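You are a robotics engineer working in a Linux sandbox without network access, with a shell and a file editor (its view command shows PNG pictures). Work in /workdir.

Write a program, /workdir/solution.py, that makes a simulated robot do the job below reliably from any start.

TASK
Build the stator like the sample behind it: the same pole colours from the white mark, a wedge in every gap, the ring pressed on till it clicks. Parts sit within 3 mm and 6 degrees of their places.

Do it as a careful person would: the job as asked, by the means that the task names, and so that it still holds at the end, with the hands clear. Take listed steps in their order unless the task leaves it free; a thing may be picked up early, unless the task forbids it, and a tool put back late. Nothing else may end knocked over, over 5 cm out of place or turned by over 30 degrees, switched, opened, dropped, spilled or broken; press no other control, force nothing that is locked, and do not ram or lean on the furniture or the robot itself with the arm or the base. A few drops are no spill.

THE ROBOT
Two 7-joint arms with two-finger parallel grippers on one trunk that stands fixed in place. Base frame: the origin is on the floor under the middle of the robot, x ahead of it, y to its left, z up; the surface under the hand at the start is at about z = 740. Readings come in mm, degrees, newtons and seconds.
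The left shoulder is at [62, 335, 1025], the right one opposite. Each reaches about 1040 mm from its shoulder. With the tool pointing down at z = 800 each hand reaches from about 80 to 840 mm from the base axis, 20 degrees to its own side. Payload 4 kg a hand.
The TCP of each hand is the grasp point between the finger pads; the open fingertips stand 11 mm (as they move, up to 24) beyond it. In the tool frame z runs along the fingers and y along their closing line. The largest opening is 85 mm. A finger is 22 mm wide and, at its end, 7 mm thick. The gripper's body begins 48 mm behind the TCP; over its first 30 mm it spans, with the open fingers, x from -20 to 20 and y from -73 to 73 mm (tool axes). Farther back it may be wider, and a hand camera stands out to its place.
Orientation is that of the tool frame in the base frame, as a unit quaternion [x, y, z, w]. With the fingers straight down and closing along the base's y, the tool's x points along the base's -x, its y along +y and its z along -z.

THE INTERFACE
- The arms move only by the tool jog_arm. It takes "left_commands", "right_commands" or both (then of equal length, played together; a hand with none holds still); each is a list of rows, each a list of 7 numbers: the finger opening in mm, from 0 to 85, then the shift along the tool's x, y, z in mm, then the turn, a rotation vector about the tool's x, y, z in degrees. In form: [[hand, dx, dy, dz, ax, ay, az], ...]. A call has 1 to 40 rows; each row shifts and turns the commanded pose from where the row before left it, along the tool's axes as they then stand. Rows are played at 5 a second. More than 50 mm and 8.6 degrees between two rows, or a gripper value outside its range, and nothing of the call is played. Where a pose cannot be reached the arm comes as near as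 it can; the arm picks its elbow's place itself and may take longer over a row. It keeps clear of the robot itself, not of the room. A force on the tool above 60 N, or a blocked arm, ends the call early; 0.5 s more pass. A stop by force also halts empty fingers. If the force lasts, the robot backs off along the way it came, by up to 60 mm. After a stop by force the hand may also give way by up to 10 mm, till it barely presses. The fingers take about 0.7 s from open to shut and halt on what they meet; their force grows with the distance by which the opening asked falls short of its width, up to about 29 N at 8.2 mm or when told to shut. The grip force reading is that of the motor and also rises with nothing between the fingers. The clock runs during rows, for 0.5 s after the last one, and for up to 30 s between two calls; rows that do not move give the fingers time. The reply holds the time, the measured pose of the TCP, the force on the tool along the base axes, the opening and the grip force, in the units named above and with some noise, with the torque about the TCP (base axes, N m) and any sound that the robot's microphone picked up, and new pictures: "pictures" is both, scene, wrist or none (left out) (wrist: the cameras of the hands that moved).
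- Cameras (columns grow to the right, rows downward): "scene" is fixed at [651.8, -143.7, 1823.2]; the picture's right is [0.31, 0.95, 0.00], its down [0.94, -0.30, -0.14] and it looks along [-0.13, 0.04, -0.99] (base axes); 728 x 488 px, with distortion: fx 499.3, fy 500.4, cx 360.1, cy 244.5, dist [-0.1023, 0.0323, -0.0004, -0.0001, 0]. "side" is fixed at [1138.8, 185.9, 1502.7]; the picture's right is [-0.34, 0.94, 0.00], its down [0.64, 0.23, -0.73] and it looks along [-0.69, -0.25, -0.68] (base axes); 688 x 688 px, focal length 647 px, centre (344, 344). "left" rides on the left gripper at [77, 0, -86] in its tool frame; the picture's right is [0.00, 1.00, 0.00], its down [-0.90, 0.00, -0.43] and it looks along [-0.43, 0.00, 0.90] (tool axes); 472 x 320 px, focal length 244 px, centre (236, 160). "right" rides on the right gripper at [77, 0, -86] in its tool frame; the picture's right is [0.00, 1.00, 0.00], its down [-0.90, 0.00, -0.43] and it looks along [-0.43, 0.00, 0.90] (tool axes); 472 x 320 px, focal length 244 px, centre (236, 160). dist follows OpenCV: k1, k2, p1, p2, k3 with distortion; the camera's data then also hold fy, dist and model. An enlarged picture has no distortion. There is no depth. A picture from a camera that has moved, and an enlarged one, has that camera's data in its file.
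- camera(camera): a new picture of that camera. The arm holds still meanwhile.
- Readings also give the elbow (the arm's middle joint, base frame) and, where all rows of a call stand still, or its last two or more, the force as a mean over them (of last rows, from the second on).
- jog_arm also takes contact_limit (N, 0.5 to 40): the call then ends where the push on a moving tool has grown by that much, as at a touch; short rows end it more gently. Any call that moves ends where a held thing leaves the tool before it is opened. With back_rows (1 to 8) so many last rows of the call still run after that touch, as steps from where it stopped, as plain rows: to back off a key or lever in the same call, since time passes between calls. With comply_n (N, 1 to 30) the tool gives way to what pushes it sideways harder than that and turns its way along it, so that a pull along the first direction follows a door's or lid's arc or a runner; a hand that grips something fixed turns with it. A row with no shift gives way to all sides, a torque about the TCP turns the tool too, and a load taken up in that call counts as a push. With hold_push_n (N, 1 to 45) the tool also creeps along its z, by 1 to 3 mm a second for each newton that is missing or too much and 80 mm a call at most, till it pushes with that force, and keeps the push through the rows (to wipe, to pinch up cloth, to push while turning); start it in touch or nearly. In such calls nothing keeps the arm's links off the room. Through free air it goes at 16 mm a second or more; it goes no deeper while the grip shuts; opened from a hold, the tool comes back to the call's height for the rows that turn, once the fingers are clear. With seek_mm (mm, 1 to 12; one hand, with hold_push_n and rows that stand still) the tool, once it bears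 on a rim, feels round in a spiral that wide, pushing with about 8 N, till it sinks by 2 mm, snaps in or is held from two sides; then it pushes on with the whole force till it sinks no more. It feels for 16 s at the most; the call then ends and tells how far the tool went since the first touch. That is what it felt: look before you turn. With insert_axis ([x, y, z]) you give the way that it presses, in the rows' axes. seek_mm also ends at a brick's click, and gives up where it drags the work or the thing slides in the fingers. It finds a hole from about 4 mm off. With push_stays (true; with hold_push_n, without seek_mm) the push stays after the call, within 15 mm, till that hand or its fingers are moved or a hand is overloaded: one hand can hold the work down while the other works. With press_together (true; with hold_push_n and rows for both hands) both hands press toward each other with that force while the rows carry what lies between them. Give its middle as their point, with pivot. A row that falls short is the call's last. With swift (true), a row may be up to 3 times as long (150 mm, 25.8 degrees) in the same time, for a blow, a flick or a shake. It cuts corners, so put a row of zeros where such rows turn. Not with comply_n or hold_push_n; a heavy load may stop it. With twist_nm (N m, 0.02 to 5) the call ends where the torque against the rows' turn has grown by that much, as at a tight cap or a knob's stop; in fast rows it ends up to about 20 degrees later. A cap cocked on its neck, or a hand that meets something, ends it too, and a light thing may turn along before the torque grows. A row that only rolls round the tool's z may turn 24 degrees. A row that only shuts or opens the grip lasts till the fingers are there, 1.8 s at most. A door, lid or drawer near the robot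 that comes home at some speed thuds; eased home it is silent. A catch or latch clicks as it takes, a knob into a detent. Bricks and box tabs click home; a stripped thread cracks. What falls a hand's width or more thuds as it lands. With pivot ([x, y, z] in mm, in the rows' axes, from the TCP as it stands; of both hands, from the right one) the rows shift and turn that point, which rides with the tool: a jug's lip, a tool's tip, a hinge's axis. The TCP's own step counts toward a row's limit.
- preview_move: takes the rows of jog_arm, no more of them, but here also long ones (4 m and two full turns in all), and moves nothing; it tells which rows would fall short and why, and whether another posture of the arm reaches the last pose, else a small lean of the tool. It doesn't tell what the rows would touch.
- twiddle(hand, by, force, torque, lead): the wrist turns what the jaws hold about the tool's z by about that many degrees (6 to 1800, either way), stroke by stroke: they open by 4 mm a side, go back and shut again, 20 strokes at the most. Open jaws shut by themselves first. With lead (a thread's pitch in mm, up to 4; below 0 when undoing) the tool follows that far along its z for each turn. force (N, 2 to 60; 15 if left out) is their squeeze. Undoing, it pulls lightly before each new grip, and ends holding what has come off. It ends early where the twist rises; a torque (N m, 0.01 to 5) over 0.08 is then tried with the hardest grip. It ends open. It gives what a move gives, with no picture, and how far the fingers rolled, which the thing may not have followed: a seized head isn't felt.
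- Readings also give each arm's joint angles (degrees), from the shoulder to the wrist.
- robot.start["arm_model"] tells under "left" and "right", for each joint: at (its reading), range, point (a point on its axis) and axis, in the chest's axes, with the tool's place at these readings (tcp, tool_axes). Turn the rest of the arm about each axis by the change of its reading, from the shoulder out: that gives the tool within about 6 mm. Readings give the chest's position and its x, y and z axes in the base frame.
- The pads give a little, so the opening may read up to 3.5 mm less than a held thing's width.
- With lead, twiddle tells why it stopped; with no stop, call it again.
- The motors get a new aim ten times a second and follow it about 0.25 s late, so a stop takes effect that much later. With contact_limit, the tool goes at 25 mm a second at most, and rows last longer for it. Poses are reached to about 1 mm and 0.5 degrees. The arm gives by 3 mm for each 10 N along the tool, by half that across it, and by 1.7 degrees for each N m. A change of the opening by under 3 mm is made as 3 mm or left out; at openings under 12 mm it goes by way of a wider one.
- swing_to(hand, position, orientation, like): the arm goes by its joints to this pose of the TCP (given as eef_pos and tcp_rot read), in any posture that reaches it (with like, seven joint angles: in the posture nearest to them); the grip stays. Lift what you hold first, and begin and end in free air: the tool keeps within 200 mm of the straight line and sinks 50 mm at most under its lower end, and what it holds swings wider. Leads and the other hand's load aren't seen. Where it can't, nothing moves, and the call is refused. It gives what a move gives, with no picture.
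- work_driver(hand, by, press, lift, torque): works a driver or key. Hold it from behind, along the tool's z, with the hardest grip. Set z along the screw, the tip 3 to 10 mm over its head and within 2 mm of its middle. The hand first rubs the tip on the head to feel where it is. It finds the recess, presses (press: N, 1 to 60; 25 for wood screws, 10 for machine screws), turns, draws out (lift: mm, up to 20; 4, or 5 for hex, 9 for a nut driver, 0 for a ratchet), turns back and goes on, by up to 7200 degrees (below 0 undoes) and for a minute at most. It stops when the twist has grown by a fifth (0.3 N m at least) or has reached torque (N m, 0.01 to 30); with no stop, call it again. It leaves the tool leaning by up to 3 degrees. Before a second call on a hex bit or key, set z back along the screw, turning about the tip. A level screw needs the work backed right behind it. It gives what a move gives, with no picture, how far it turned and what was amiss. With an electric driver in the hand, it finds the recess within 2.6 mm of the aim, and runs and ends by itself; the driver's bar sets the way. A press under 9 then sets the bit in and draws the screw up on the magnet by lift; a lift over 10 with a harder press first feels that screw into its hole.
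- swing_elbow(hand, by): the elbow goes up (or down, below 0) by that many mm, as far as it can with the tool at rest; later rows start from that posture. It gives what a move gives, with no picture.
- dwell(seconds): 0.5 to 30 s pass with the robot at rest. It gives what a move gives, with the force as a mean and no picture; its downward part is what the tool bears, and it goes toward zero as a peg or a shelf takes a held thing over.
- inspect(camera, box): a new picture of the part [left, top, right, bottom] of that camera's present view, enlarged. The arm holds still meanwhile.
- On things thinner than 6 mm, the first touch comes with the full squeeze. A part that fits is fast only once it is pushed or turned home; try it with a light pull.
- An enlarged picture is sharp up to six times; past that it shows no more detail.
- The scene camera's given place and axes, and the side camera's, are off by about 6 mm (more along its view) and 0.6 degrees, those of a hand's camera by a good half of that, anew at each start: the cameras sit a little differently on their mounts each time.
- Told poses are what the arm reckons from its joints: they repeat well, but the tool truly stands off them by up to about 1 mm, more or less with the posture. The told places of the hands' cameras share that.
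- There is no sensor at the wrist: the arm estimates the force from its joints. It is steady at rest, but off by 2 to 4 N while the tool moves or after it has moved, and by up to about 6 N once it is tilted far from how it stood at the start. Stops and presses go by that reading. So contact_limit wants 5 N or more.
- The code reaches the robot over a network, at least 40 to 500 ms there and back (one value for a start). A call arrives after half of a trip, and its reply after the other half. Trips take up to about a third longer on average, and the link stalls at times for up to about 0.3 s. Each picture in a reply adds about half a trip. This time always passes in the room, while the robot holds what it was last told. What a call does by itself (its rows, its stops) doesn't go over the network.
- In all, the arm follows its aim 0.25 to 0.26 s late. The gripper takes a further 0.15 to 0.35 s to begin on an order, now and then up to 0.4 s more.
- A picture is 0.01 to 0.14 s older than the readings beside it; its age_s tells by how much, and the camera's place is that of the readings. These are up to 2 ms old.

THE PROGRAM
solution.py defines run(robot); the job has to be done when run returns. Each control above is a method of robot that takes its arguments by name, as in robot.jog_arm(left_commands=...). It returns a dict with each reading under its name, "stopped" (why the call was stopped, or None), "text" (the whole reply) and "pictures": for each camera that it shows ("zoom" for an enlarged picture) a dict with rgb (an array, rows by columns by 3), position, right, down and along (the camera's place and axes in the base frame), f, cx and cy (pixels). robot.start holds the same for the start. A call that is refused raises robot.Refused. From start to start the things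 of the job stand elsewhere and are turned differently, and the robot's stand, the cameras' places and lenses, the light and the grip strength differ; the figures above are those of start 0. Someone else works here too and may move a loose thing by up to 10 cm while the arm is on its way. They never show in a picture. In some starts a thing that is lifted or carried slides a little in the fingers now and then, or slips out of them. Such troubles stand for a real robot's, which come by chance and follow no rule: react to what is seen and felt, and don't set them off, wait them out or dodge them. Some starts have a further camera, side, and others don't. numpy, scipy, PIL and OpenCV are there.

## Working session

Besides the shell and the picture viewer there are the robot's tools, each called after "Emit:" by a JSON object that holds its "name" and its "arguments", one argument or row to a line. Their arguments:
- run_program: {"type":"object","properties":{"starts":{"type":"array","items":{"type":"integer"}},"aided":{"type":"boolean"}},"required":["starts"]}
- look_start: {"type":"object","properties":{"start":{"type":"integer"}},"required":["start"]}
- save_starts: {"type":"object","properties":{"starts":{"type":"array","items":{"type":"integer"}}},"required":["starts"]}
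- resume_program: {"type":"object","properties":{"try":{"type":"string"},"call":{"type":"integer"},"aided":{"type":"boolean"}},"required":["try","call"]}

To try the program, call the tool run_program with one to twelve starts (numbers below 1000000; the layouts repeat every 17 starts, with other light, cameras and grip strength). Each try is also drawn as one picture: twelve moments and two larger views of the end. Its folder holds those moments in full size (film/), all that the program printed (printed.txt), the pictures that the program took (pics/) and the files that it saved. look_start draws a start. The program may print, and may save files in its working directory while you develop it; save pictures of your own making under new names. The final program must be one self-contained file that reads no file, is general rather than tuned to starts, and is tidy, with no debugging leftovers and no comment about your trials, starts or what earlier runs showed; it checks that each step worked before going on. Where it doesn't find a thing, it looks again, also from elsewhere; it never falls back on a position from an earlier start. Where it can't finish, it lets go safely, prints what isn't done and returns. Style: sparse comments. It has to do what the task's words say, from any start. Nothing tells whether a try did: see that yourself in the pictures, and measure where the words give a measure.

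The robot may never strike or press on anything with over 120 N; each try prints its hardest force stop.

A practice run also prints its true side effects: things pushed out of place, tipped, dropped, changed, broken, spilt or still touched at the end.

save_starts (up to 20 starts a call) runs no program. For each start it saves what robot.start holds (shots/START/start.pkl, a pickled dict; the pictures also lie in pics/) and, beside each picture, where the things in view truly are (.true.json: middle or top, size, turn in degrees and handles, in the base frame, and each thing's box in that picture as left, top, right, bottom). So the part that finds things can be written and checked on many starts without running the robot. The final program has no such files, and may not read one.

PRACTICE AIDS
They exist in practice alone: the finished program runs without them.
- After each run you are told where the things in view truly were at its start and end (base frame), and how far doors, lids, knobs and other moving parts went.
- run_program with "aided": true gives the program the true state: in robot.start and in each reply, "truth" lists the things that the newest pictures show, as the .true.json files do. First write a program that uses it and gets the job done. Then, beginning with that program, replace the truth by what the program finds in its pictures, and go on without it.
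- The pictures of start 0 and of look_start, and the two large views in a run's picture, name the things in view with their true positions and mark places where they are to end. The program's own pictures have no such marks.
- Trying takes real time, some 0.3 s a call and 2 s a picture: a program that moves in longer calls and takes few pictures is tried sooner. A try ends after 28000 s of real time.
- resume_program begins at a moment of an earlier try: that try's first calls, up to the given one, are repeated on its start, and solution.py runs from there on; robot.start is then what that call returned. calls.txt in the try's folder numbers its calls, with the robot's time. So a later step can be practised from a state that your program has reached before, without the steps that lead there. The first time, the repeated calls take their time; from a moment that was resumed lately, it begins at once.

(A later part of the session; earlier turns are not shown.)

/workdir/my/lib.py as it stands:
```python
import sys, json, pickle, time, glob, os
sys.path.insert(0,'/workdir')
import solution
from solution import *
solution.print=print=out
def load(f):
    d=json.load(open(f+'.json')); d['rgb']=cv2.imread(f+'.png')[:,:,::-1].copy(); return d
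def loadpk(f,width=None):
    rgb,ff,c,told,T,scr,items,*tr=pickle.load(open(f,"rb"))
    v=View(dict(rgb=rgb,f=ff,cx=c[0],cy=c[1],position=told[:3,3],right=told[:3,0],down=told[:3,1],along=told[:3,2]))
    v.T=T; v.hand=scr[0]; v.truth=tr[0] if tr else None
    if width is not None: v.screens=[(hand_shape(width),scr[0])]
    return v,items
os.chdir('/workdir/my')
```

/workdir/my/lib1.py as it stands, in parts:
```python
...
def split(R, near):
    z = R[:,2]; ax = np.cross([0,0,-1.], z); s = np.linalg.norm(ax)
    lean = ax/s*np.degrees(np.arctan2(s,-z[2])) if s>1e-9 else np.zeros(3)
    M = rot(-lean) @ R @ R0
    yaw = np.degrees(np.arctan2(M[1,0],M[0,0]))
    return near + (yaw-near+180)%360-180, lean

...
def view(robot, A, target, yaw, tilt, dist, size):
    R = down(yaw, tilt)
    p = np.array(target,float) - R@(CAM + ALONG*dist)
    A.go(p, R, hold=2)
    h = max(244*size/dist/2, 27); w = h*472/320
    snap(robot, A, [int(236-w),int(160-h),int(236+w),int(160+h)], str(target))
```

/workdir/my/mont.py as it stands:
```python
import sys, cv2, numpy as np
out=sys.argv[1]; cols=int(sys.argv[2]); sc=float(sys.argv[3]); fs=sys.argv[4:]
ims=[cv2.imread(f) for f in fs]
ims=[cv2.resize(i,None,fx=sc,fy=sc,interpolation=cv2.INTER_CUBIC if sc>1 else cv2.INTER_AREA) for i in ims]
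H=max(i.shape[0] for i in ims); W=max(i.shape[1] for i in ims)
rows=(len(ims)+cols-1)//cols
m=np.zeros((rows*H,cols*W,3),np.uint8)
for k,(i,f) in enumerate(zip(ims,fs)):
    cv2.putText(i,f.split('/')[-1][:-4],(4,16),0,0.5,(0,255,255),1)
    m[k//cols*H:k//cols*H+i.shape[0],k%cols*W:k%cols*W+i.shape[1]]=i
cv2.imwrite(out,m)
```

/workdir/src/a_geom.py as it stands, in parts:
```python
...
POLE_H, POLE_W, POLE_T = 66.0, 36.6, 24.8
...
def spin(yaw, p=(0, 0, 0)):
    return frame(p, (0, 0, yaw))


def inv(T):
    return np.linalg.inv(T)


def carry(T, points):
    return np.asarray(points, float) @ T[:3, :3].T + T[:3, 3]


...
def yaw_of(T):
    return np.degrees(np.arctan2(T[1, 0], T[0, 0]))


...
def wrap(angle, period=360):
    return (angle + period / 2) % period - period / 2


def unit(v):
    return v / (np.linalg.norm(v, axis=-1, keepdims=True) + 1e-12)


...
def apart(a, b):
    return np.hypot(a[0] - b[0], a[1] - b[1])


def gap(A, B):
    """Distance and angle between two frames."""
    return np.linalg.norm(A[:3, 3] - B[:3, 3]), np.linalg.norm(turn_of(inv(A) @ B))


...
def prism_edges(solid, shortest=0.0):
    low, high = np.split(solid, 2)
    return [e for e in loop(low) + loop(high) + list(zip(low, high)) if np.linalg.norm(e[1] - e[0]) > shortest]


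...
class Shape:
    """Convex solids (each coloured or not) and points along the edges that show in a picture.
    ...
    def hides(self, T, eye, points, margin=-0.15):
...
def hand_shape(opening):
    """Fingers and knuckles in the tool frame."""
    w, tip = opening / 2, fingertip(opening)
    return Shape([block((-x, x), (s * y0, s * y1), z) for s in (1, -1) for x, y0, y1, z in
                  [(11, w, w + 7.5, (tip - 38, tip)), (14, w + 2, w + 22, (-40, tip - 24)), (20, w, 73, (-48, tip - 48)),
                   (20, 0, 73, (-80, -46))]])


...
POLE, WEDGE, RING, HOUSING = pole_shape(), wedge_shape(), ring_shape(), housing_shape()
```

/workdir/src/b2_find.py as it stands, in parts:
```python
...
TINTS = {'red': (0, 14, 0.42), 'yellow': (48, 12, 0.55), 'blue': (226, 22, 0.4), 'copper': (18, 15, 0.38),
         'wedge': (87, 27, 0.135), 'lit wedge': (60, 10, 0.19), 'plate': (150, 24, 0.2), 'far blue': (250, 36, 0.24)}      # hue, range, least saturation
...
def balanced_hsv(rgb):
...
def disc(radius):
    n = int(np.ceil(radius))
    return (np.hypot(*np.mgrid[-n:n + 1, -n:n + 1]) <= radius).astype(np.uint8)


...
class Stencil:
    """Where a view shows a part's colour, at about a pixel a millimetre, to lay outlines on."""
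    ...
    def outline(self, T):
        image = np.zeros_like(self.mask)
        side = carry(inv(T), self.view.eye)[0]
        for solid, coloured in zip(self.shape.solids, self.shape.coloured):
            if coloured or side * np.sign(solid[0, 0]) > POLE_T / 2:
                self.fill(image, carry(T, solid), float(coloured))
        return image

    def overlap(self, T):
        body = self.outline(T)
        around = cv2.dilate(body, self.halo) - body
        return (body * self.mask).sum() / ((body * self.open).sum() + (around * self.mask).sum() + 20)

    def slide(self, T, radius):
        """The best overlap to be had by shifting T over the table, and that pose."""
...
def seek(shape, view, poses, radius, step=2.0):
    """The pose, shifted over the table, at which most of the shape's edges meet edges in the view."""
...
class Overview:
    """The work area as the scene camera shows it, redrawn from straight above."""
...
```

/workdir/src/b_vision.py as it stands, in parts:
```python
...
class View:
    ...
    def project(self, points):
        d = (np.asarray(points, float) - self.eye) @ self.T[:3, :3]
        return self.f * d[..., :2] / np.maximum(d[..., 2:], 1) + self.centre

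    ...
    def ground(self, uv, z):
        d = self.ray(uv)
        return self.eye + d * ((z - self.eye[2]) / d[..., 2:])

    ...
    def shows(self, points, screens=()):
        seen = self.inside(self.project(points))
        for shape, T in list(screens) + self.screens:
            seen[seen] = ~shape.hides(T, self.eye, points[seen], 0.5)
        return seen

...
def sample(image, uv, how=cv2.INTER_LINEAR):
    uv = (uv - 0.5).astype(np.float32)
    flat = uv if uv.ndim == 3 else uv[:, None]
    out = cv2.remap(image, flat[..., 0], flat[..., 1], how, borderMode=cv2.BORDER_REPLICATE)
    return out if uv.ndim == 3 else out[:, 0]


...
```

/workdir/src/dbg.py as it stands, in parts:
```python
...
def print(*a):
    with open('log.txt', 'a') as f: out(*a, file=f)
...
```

View /workdir/my/m.png

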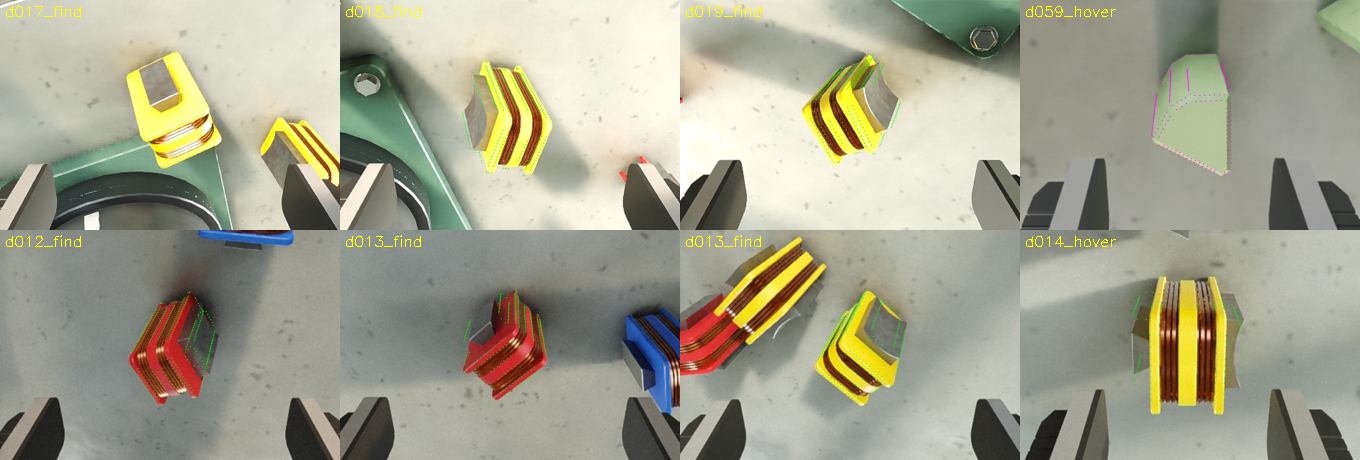

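```bash
cd /workdir/my && cat > t8.py <<'E'
from lib import *
import re
def tail_evidence(view, P, gamma):
    side = np.sign(carry(inv(P), view.eye)[0])
    T = P if side > 0 else P @ spin(180)
    grid = np.array([(POLE_T / 2 + 0.3, y, z) for y in np.arange(-16.5, 17, 1.0) for z in np.arange(2.0, 65, 2)])
    points = carry(T, grid)
    core = CORE
    (ts, tf), (ss, sf) = [[core.hides(Q, view.eye, points, m) for m in (0.8, -0.8)] for Q in (T, T @ spin(180))]
    ok = view.shows(points)
    flange, steel, strip = ~ts & ~ss & ok, tf & sf & ok, ~ts & sf & ok
    if min(flange.sum(), steel.sum(), strip.sum()) < 8: return 0, strip.sum(), 0
    c = sample(view.tone, view.project(points))
    c = (c - c.mean(1, keepdims=True)) / c.mean(1, keepdims=True) ** gamma
    a, b = np.median(c[flange], 0), np.median(c[steel], 0)
    t = (c[strip] - b) @ (a - b) / ((a - b) @ (a - b))
    return side * (2 * np.median(t) - 1), strip.sum(), side
CORE = Shape(POLE.solids[3:], prism_edges(POLE.solids[3]))
rows=[]
for f in sorted(glob.glob('../runs/018_*/d*_find.pkl')):
    v, items = loadpk(f, 85)
    if not items: continue
    P = items[0]; c = carry(P, (0,0,33))
    tr = [t for t in v.truth['truth'] if 'pole' in t['name'] and np.linalg.norm(np.array(t['centre']) - c) < 4]
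    if not tr: continue
    e = wrap(yaw_of(P) - tr[0]['yaw'])
    if abs(e) > 170: P = P @ spin(180)
    elif abs(e) > 10: continue
    cos = abs(unit(carry(inv(P), v.eye) - (0,0,33))[0])
    r=[tail_evidence(v, P, g) for g in (0, 0.5, 1)]
    rows.append((cos, r[0][1], r[0][2], *[x[0] for x in r], f[12:], tr[0]['name']))
rows.sort()
for r in rows:
    if min(r[3:6])<0.6 and r[2]: print('%.2f n%d side%d  %.2f %.2f %.2f %s %s' % r)
print(len(rows), [ (round(r[0],2), int(r[1])) for r in rows[::6]], sum(r[2]==0 for r in rows))
E
OMP_NUM_THREADS=1 python t8.py
```

```text
0.10 n16 side-1  0.67 0.61 0.50 start6/d013_find.pkl red pole
0.14 n142 side1  -4.34 -0.43 0.10 start6/d015_find.pkl red pole
0.16 n140 side1  0.56 0.67 0.73 start12/d017_find.pkl yellow pole
0.18 n135 side1  0.54 0.61 0.64 start9/d026_find.pkl yellow pole
0.19 n143 side1  0.90 -0.18 0.32 start15/d018_find.pkl yellow pole
0.23 n172 side1  3.65 -0.30 0.29 start10/d013_find.pkl red pole
0.30 n162 side1  4.75 5.73 -0.99 start5/d019_find.pkl yellow pole
0.32 n167 side1  0.59 0.74 0.87 start10/d009_find.pkl blue pole
0.33 n188 side-1  0.58 0.57 0.56 start12/d009_find.pkl red pole
0.36 n179 side-1  0.47 0.44 0.41 start17/d018_find.pkl yellow pole
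0.44 n190 side1  0.00 0.20 0.40 start6/d009_find.pkl blue pole
0.44 n179 side1  0.46 0.56 0.67 start8/d022_find.pkl yellow pole
0.45 n181 side-1  0.44 0.40 0.37 start11/d012_find.pkl red pole
0.50 n181 side-1  0.58 0.53 0.49 start10/d005_find.pkl blue pole
0.55 n182 side-1  0.39 0.38 0.36 start9/d020_find.pkl yellow pole
84 [(np.float64(0.03), 0), (np.float64(0.14), 142), (np.float64(0.19), 143), (np.float64(0.24), 168), (np.float64(0.3), 162), (np.float64(0.35), 206), (np.float64(0.42), 183), (np.float64(0.45), 181), (np.float64(0.52), 204), (np.float64(0.53), 220), (np.float64(0.55), 182), (np.float64(0.57), 178), (np.float64(0.6), 155), (np.float64(0.61), 153)] 4
```

```bash
cd /workdir/my && cat > t9.py <<'E'
from lib import *
import collections
st=collections.defaultdict(list)
for f in sorted(glob.glob('../runs/018_*/d*_find.pkl')+glob.glob('../runs/018_*/d*_hover.pkl')):
    v, items = loadpk(f)
    v.screens=[(hand_shape(v.truth['width']), v.hand)]
    mid=v.ground(v.centre*0+np.array(v.rgb.shape[1::-1])/2, 772)
    tr=[t for t in v.truth['truth'] if ('pole' in t['name'] or 'wedge' in t['name']) and not t.get('tilt')]
    if not tr: continue
    t=min(tr,key=lambda t: apart(t['centre'],mid))
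    if apart(t['centre'],mid)>30 or t['centre'][2]<764: continue
    kind=t['name'].replace('coil ','').replace(' pole','')
    P=spin(t['yaw'],(t['centre'][0],t['centre'][1],740.5))
    if items and gap(items[0],P)[0]<3 and gap(items[0],P)[1]<4: P=items[0]
    s=Stencil(v,kind,P[:3,3]+(0,0,30))
    body=cv2.resize(s.outline(P),v.rgb.shape[1::-1])>0.5
    op=cv2.resize(s.open,v.rgb.shape[1::-1])>0.9
    inner=cv2.erode(body.astype(np.uint8),disc(4))>0
    outer=(cv2.dilate(body.astype(np.uint8),disc(22))>0)&~(cv2.dilate(body.astype(np.uint8),disc(7))>0)&op
    hsv=balanced_hsv(v.rgb)
    h=hsv[inner&op]; o=hsv[outer]
    hue0=TINTS[kind][0]
    dh=wrap(h[:,0]-hue0); ok=abs(dh)<(45 if kind=='wedge' else 20)
    if kind=='red': ok=abs(dh)<8
    oo=abs(wrap(o[:,0]-hue0))<(35 if kind=='wedge' else 18)
    st[(kind,f.split('/')[2][9:])].append([*np.percentile(dh[ok]+hue0,[5,50,95]),*np.percentile(h[ok,1],[5,50,90]),np.percentile(o[:,1]*oo,90), s.overlap(P)])
for k in sorted(st):
    a=np.array(st[k]); print(k,len(a),'hue %.0f %.0f %.0f  sat5 %.2f sat50 %.2f..%.2f sat90 %.2f out90 %.2f/%.2f  cover %.2f/%.2f'%(a[:,0].min(),np.median(a[:,1]),a[:,2].max(),a[:,3].min(),a[:,4].min(),a[:,4].max(),a[:,5].min(),np.median(a[:,6]),a[:,6].max(),a[:,7].min(),np.median(a[:,7])))
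E
OMP_NUM_THREADS=1 python t9.py
```

```text
('blue', '10') 4 hue 215 219 235  sat5 0.42 sat50 0.76..0.78 sat90 0.80 out90 0.13/0.23  cover 0.83/0.85
('blue', '11') 2 hue 212 214 232  sat5 0.43 sat50 0.76..0.77 sat90 0.79 out90 0.14/0.21  cover 0.76/0.85
('blue', '12') 4 hue 210 217 233  sat5 0.34 sat50 0.72..0.76 sat90 0.79 out90 0.12/0.18  cover 0.79/0.84
('blue', '14') 4 hue 213 217 231  sat5 0.44 sat50 0.75..0.85 sat90 0.78 out90 0.14/0.17  cover 0.78/0.84
('blue', '15') 4 hue 214 218 235  sat5 0.36 sat50 0.67..0.82 sat90 0.77 out90 0.13/0.14  cover 0.77/0.84
('blue', '16') 8 hue 211 216 233  sat5 0.31 sat50 0.69..0.82 sat90 0.75 out90 0.16/0.28  cover 0.75/0.83
('blue', '17') 4 hue 207 211 236  sat5 0.16 sat50 0.64..0.71 sat90 0.73 out90 0.09/0.15  cover 0.78/0.80
('blue', '5') 4 hue 210 212 232  sat5 0.33 sat50 0.67..0.74 sat90 0.75 out90 0.12/0.23  cover 0.76/0.81
('blue', '6') 4 hue 214 218 235  sat5 0.37 sat50 0.70..0.81 sat90 0.78 out90 0.12/0.16  cover 0.73/0.87
('blue', '7') 4 hue 212 217 235  sat5 0.37 sat50 0.72..0.81 sat90 0.79 out90 0.14/0.17  cover 0.79/0.85
('blue', '8') 8 hue 214 217 234  sat5 0.43 sat50 0.70..0.82 sat90 0.77 out90 0.15/0.20  cover 0.78/0.89
('blue', '9') 4 hue 211 215 232  sat5 0.39 sat50 0.70..0.77 sat90 0.76 out90 0.12/0.18  cover 0.73/0.82
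('red', '10') 6 hue -3 -1 6  sat5 0.35 sat50 0.76..0.79 sat90 0.80 out90 0.13/0.18  cover 0.83/0.90
('red', '11') 5 hue -4 -1 6  sat5 0.42 sat50 0.74..0.79 sat90 0.80 out90 0.15/0.30  cover 0.76/0.88
('red', '12') 5 hue -4 -2 6  sat5 0.43 sat50 0.66..0.77 sat90 0.73 out90 0.12/0.16  cover 0.89/0.92
('red', '14') 3 hue -3 -2 6  sat5 0.44 sat50 0.73..0.78 sat90 0.80 out90 0.05/0.13  cover 0.90/0.94
('red', '15') 5 hue -3 -2 6  sat5 0.38 sat50 0.75..0.81 sat90 0.80 out90 0.07/0.15  cover 0.81/0.89
('red', '17') 2 hue -3 -1 6  sat5 0.42 sat50 0.74..0.76 sat90 0.78 out90 0.02/0.04  cover 0.89/0.90
('red', '5') 8 hue -5 -2 6  sat5 0.16 sat50 0.68..0.78 sat90 0.72 out90 0.09/0.16  cover 0.75/0.84
('red', '6') 4 hue -3 -1 6  sat5 0.26 sat50 0.62..0.76 sat90 0.79 out90 0.14/0.16  cover 0.66/0.89
('red', '7') 6 hue -3 -1 7  sat5 0.38 sat50 0.73..0.80 sat90 0.78 out90 0.14/0.23  cover 0.84/0.88
('red', '8') 4 hue -4 -2 6  sat5 0.45 sat50 0.71..0.79 sat90 0.76 out90 0.07/0.14  cover 0.91/0.93
('red', '9') 4 hue -4 -1 6  sat5 0.39 sat50 0.73..0.76 sat90 0.76 out90 0.08/0.15  cover 0.84/0.87
('wedge', '10') 13 hue 69 86 115  sat5 0.16 sat50 0.20..0.26 sat90 0.24 out90 0.09/0.18  cover 0.83/0.89
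('wedge', '12') 16 hue 58 86 97  sat5 0.04 sat50 0.14..0.24 sat90 0.17 out90 0.05/0.27  cover 0.52/0.87
('wedge', '14') 12 hue 60 95 105  sat5 0.17 sat50 0.21..0.27 sat90 0.23 out90 0.08/0.25  cover 0.87/0.92
('wedge', '5') 12 hue 72 85 102  sat5 0.12 sat50 0.14..0.18 sat90 0.19 out90 0.05/0.16  cover 0.60/0.75
('wedge', '8') 13 hue 77 86 110  sat5 0.16 sat50 0.19..0.25 sat90 0.22 out90 0.06/0.15  cover 0.82/0.92
('wedge', '9') 12 hue 76 85 95  sat5 0.13 sat50 0.18..0.25 sat90 0.21 out90 0.05/0.23  cover 0.75/0.87
('yellow', '10') 4 hue 33 49 51  sat5 0.59 sat50 0.85..0.92 sat90 0.94 out90 0.16/0.33  cover 0.84/0.90
('yellow', '12') 4 hue 32 51 53  sat5 0.41 sat50 0.74..0.81 sat90 0.90 out90 0.18/0.19  cover 0.70/0.87
('yellow', '14') 4 hue 33 50 51  sat5 0.53 sat50 0.83..0.90 sat90 0.92 out90 0.12/0.35  cover 0.83/0.89
('yellow', '15') 8 hue 33 50 52  sat5 0.50 sat50 0.83..0.93 sat90 0.91 out90 0.17/0.27  cover 0.82/0.87
('yellow', '17') 5 hue 33 59 61  sat5 0.15 sat50 0.39..0.68 sat90 0.67 out90 0.15/0.20  cover 0.16/0.47
('yellow', '5') 6 hue 32 51 54  sat5 0.43 sat50 0.65..0.88 sat90 0.88 out90 0.15/0.54  cover 0.71/0.85
('yellow', '6') 4 hue 33 50 52  sat5 0.53 sat50 0.85..0.93 sat90 0.91 out90 0.16/0.23  cover 0.85/0.86
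('yellow', '7') 4 hue 32 52 54  sat5 0.44 sat50 0.84..0.90 sat90 0.92 out90 0.27/0.38  cover 0.81/0.87
('yellow', '8') 5 hue 32 50 52  sat5 0.47 sat50 0.81..0.88 sat90 0.89 out90 0.08/0.19  cover 0.85/0.90
('yellow', '9') 8 hue 32 52 56  sat5 0.47 sat50 0.72..0.83 sat90 0.87 out90 0.17/0.30  cover 0.76/0.85
```

```bash
cd /workdir/my && cat > t10.py <<'E'
from lib import *
res=[]; crops=[]
for n in range(34):
    for cam in ('right','left'):
        f=glob.glob(f'../shots/{n}/pics/*_{cam}.png')[0][:-4]
        v=View(load(f)); tr=json.load(open(f+'.true.json'))
        tr=tr if isinstance(tr,list) else tr.get('things',tr)
        hsv=balanced_hsv(v.rgb); A=[];O=[]
        for t in tr:
            if 'wedge' not in t['name']: continue
            x0,y0,x1,y1=[int(round(q)) for q in t['box']]
            if x0<12 or y0<12 or x1>460 or y1>200: continue
            P=spin(t['yaw'],(t['centre'][0],t['centre'][1],740))
            s=Stencil(v,'wedge',P[:3,3]+(0,0,30)); m,P=s.slide(P,8)
            body=cv2.resize(s.outline(P),v.rgb.shape[1::-1])>0.5
            A.append(hsv[cv2.erode(body.astype(np.uint8),disc(2))>0]); O.append(hsv[(cv2.dilate(body.astype(np.uint8),disc(12))>0)&~(cv2.dilate(body.astype(np.uint8),disc(4))>0)])
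            cx,cy=(x0+x1)//2,(y0+y1)//2
            crop=np.pad(v.rgb,((40,40),(40,40),(0,0)))[cy:cy+80,cx:cx+80]
        if A:
            A=np.vstack(A);O=np.vstack(O)
            res.append((np.percentile(A[:,1],25),n,cam,np.percentile(A[:,0],[10,50,90]).round(),np.percentile(A[:,1],[10,50,90]).round(2),np.percentile(A[:,2],[50,90]).round(2),'out',np.percentile(O[:,1],[50,80]).round(2),np.median(O[:,2]).round(2),crop))
res.sort(key=lambda r:r[0])
for r in res[:12]+res[-2:]: print(*r[1:-1])
cv2.imwrite('m.png',cv2.resize(np.vstack([np.hstack([r[-1] for r in res[k:k+6]]) for k in (0,6)])[:,:,::-1],None,fx=2.5,fy=2.5,interpolation=cv2.INTER_CUBIC))
E
OMP_NUM_THREADS=1 python t10.py
```

```text
Traceback (most recent call last):
  File "/workdir/my/t10.py", line 11, in <module>
    x0,y0,x1,y1=[int(round(q)) for q in t['box']]
                                        ~^^^^^^^
KeyError: 'box'
```

View /workdir/my/m.png

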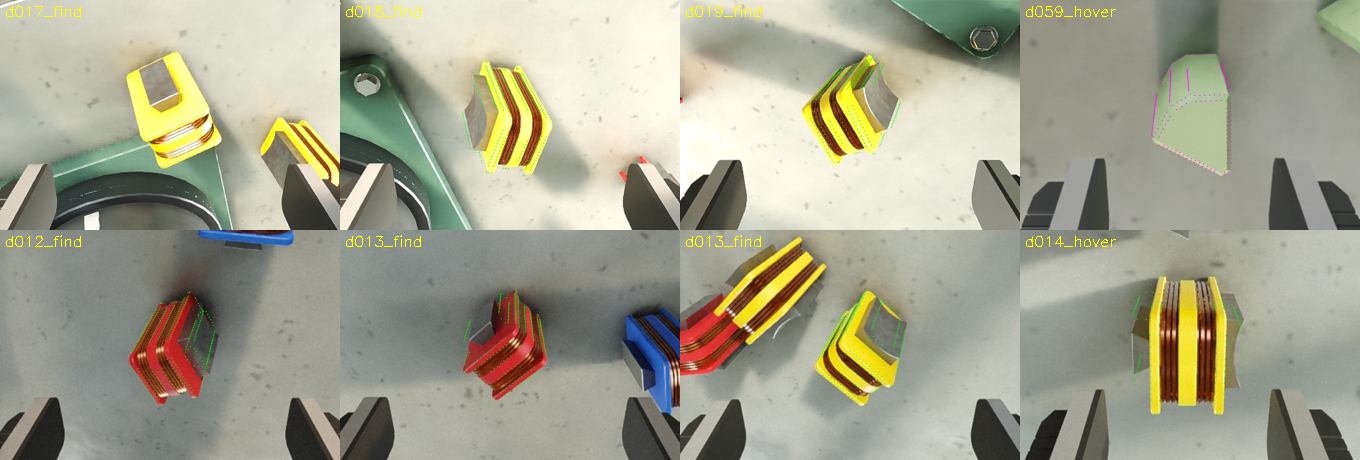

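```bash
cd /workdir/my && sed -i "s/x0,y0,x1,y1=\[int(round(q)) for q in t\['box'\]\]/x0=x1=int(v.project(t['centre'])[0]); y0=y1=int(v.project(t['centre'])[1])/; s/x0<12 or y0<12 or x1>460 or y1>200/x0<25 or y0<25 or x1>447 or y1>200/" t10.py && OMP_NUM_THREADS=1 python t10.py
```

```text
8 left [ 82.  94. 236.] [0.02 0.22 0.42] [0.31 0.66] out [0.03 0.09] 0.43
17 right [75. 81. 92.] [0.14 0.19 0.24] [0.96 0.97] out [0.06 0.12] 0.69
16 left [ 78.  91. 209.] [0.04 0.23 0.33] [0.42 0.65] out [0.03 0.13] 0.42
21 left [74. 79. 89.] [0.17 0.2  0.24] [0.67 0.75] out [0.05 0.25] 0.42
21 right [77. 83. 92.] [0.18 0.2  0.26] [0.72 0.79] out [0.03 0.05] 0.5
9 right [77. 80. 93.] [0.18 0.21 0.26] [0.69 0.75] out [0.03 0.05] 0.55
22 right [68. 84. 87.] [0.18 0.21 0.25] [0.66 0.76] out [0.02 0.05] 0.49
5 right [69. 75. 81.] [0.18 0.21 0.25] [0.63 0.7 ] out [0.05 0.08] 0.46
0 right [80. 83. 86.] [0.19 0.21 0.26] [0.62 0.67] out [0.02 0.06] 0.47
3 right [80. 83. 87.] [0.19 0.22 0.26] [0.64 0.69] out [0.04 0.07] 0.43
23 right [79. 82. 90.] [0.19 0.21 0.25] [0.59 0.62] out [0.03 0.04] 0.4
28 right [78. 91. 99.] [0.19 0.21 0.32] [0.65 0.75] out [0.04 0.08] 0.48
19 left [81. 83. 92.] [0.24 0.29 0.4 ] [0.47 0.54] out [0.04 0.07] 0.35
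1 left [80. 85. 99.] [0.23 0.35 0.42] [0.39 0.61] out [0.04 0.07] 0.42
```

```bash
cd /workdir/my && cat > t11.py <<'E'
from lib import *
ims=[]
for n in (8,9,10,12,14,16):
    st=pickle.load(open(f'../runs/018_start{n}/state0.pkl','rb'))
    H=st['housing']['left']
    f=sorted(glob.glob(f'../runs/018_start{n}/pics/*scene.png'))[1][:-4]
    ov=Overview(load(f)); v=ov.view
    Hs=seek(HOUSING, v, [H], 30)
    g=np.arange(-150,150,0.8); X,Y=np.meshgrid(g,-g)
    pts=carry(Hs,np.dstack([X,Y,np.full_like(X,-57)]))
    im=sample(v.rgb,v.project(pts),cv2.INTER_CUBIC)[:,:,::-1].copy()
    for k in (-100,0,100):
        c=int((k+150)/0.8); im[c,::4]=255; im[::4,c]=255
    ims.append(im)
cv2.imwrite('m.png',np.vstack([np.hstack(ims[:3]),np.hstack(ims[3:])]))
E
OMP_NUM_THREADS=1 python t11.py; python mont.py m2.png 3 0.48 ../runs/018_start8/d00[123]*.jpg
```

```text
Traceback (most recent call last):
  File "/workdir/my/t11.py", line 7, in <module>
    ov=Overview(load(f)); v=ov.view
  File "/workdir/solution.py", line 599, in __init__
    self.view = View(dict(picture, rgb=cv2.undistort(picture['rgb'], lens, picture.get('dist', np.zeros(5)), None, ideal)))
                                       ~~~~~~~~~~~~~^^^^^^^^^^^^^^^^^^^^^^^^^^^^^^^^^^^^^^^^^^^^^^^^^^^^^^^^^^^^^^^^^^^^^
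cv2.error: OpenCV(4.12.0) :-1: error: (-5:Bad argument) in function 'undistort'
> Overload resolution failed:
>  - distCoeffs is not a numpy array, neither a scalar
>  - Expected Ptr<cv::UMat> for argument 'distCoeffs'
```

View /workdir/my/m.png

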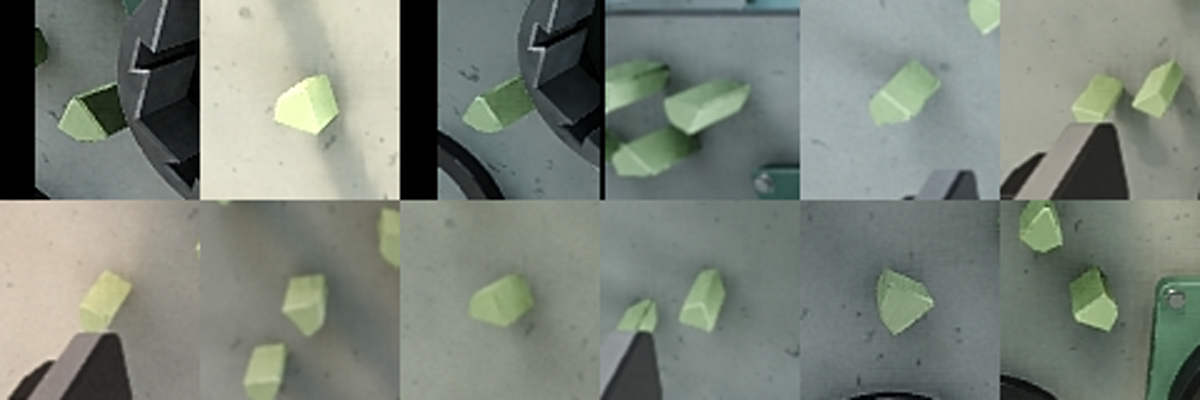

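View /workdir/my/m2.png

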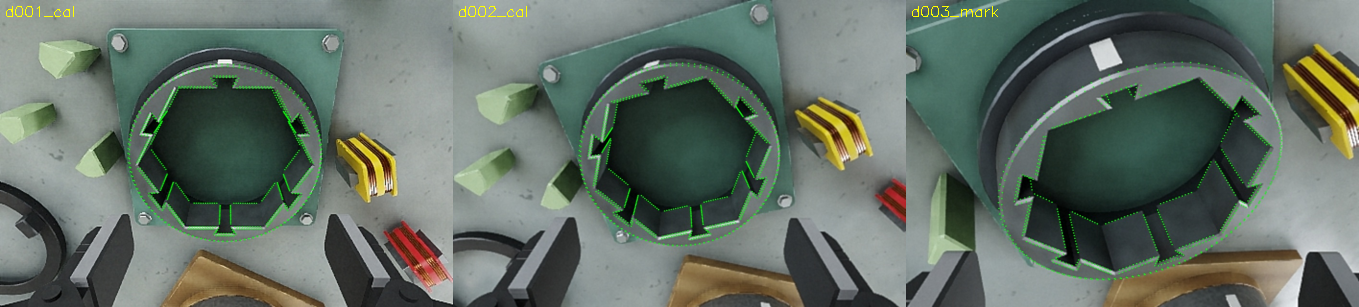

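```bash
cd /workdir/my && cat > t11.py <<'E'
from lib import *
ims=[]
for n,k in ((8,1),(9,2),(10,1),(12,2),(14,1),(16,2)):
    st=pickle.load(open(f'../runs/018_start{n}/state0.pkl','rb'))
    H=st['housing']['left' if k==1 else 'right']
    v,_=loadpk(f'../runs/018_start{n}/d00{k}_cal.pkl')
    g=np.arange(-120,120,0.65); X,Y=np.meshgrid(g,-g)
    pts=carry(H,np.dstack([X,Y,np.full_like(X,-55)]))
    im=sample(v.rgb,v.project(pts),cv2.INTER_CUBIC)[:,:,::-1].copy()
    for k in (-100,-80,0,80,100):
        c=int((k+120)/0.65); im[c,::4]=255; im[::4,c]=255
    ims.append(im)
cv2.imwrite('m.png',np.vstack([np.hstack(ims[:3]),np.hstack(ims[3:])]))
E
OMP_NUM_THREADS=1 python t11.py
```

```text
(no output)
```

View /workdir/my/m.png

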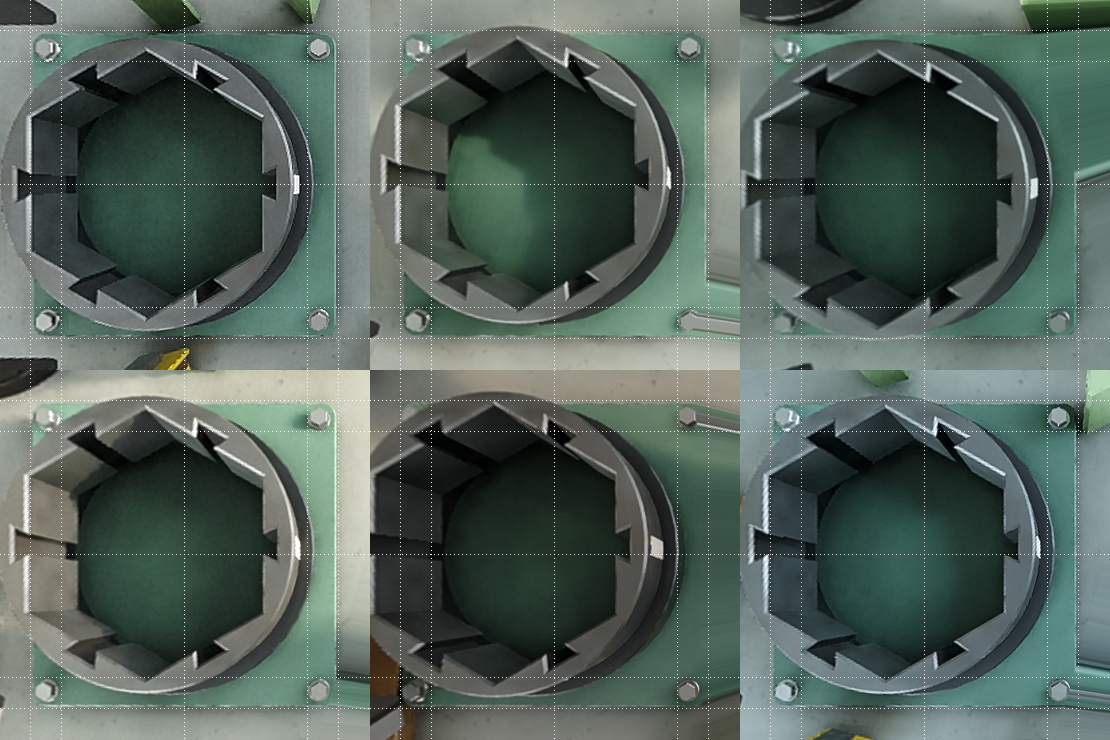

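```bash
cd /workdir && for d in runs/017_start4 runs/018_start{8,9,10,12,14}; do grep -A40 "^ring to" $d/log.txt | grep -E "down|seated|touch|push" | cut -c1-150; echo; done | head -48; grep -h seated runs/01[78]*/log.txt | awk '{gsub(/[\[\],]/,""); print $4, $8}' | sort -n | awk '{a[NR]=$0} END{print a[1]";"a[2]";"a[int(NR/2)]";"a[NR-8]";"a[NR-7]";"a[NR-6]";"a[NR-1]";"a[NR]}'; grep -h seated runs/01[78]*/log.txt | awk '{gsub(/[\[\],]/,""); print $8}' | sort -n | head -12 | tr '\n' ' '; for n in 6 7 8 11 15; do grep -E "^  grip|lost" runs/018_start$n/log.txt | awk '{printf "%s ", ($1=="grip"?"g":"LOST")}'; echo; done
```

```text
  down True 2 [-0.07, -0.35, 2.18, -0.21, -0.38, -0.34] [-1.7 -0.1  0.2] 22.1 
  seated [0.08, 0.02, 0.63, 0.02, 0.01, -0.03] 0.84 1 ERR [-0.2, -0.2, -0.7] 180 tilt 0 []
      -> 60 seated
  touch left [654.4 -44.2 859.7] [ 1.6 -0.9  2.8]
  touch right [ 655.  -194.2  859.7] [-0.8 -0.5  0.9]
  push 22 left [655.3 -45.6 856.9] [-4.8  7.9 20.1] ['heard: snap']
  push 22 right [ 655.9 -193.6  856.3] [-6.8 -3.3 21.2] ['heard: snap']

  down True 2 [0.24, -0.32, 2.41, -0.25, 0.08, -0.32] [-0.4  1.1 -0.4] 22.0 
  seated [-0.44, -0.41, 1.42, -0.47, 0.3, 0.0] 0.92 1 ERR [-0.7, -0.7, -0.7] 180 tilt 0 []
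      -> 62 seated
  touch left [554.4   7.1 858.6] [-3.3 -0.5  3.6]
  touch right [ 553.8 -144.2  857.6] [-1.   0.4 -0.3]
  push 22 left [555.3   6.5 856.8] [-7.7  5.6 20.9] ['heard: snap']
  push 22 right [ 554.7 -144.3  855.8] [-7.5 -3.6 22.2] ['heard: snap']

  down True 2 [0.39, 0.37, 2.77, 0.24, 0.13, -0.18] [-1.1 -0.8  0.1] 22.1 
  seated [-0.35, 0.17, 1.71, -0.17, 0.28, 0.21] 0.9 1 ERR [-0.2, -0.1, 0.3] -180 tilt 0 []
      -> 66 seated
  touch left [605.5   7.  859.2] [0.9 2.  2.6]
  touch right [ 603.9 -144.5  858. ] [-1.1 -1.9  0.4]
  push 22 left [606.    6.2 857.1] [-7.1  9.8 21.7] ['heard: snap']
  push 22 right [ 604.3 -144.3  856.1] [-9.2 -6.4 21.2] ['heard: snap']

  down True 2 [-0.89, -0.15, 2.51, -0.22, -0.02, 0.42] [-1.  -0.2  1.3] 14.0 
  seated [-0.34, -0.39, 1.47, 0.16, -0.4, 0.1] 0.87 1 ERR [-0.2, 0.4, -0.6] 179 tilt 0 []
      -> 60 seated
  touch left [655.3  54.5 859.8] [1.4 0.2 1.2]
  touch right [654.7 -94.2 858.2] [-0.1 -1.8  1. ]
  push 22 left [655.1  53.7 856.3] [-5.5  5.  21. ] ['heard: snap']
  push 22 right [655.1 -92.9 856. ] [-5.9 -6.6 21. ] ['heard: snap']

  down True 2 [0.11, -0.42, 2.53, -0.31, 0.41, -0.13] [ 0.5 -2.   0.9] 21.9 
  seated [-0.34, 0.08, 1.79, -0.04, 0.25, 0.14] 0.95 1 ERR [0.2, 0.4, 0.9] -180 tilt 0 []
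      -> 63 seated
  touch left [553.3  56.9 859.1] [1.3 0.5 1.5]
  touch right [554.  -94.7 859.6] [0.4 0.  0.1]
  push 22 left [554.1  56.1 856.7] [-5.6  7.  20.6] ['heard: snap']
  push 22 right [555.  -94.  856.3] [-5.9 -4.6 20.4] ['heard: snap']

  down True 2 [0.08, 0.07, 2.66, -0.23, 0.22, -0.48] [ 1.6 -2.7  2.7] 22.1 
  seated [-0.28, 0.59, 2.02, 0.31, 0.26, -0.12] 0.9 1 ERR [0.6, 0.1, 0.7] 179 tilt 0 []
      -> 58 seated
  touch left [655.9 -42.8 860.4] [-0.9  1.4  2.8]
  touch right [ 655.  -194.8  858.6] [ 2.4 -0.9  3.1]
  push 22 left [656.3 -44.  856.6] [-7.3  9.7 19.7] ['heard: snap']
  push 22 right [ 655.2 -194.6  856.5] [-1. -4. 21.] ['heard: snap']

-0.58 0.99;-0.57 0.99; ;1.12 0.99;1.27 0.99;1.31 1.0;1.79 0.95;2.02 0.9
            g g g g LOST g 
g g g g g g LOST 
g LOST g LOST g g g g g g g g g g g g g 
g g LOST g 
g g g g g g LOST g g LOST 
```

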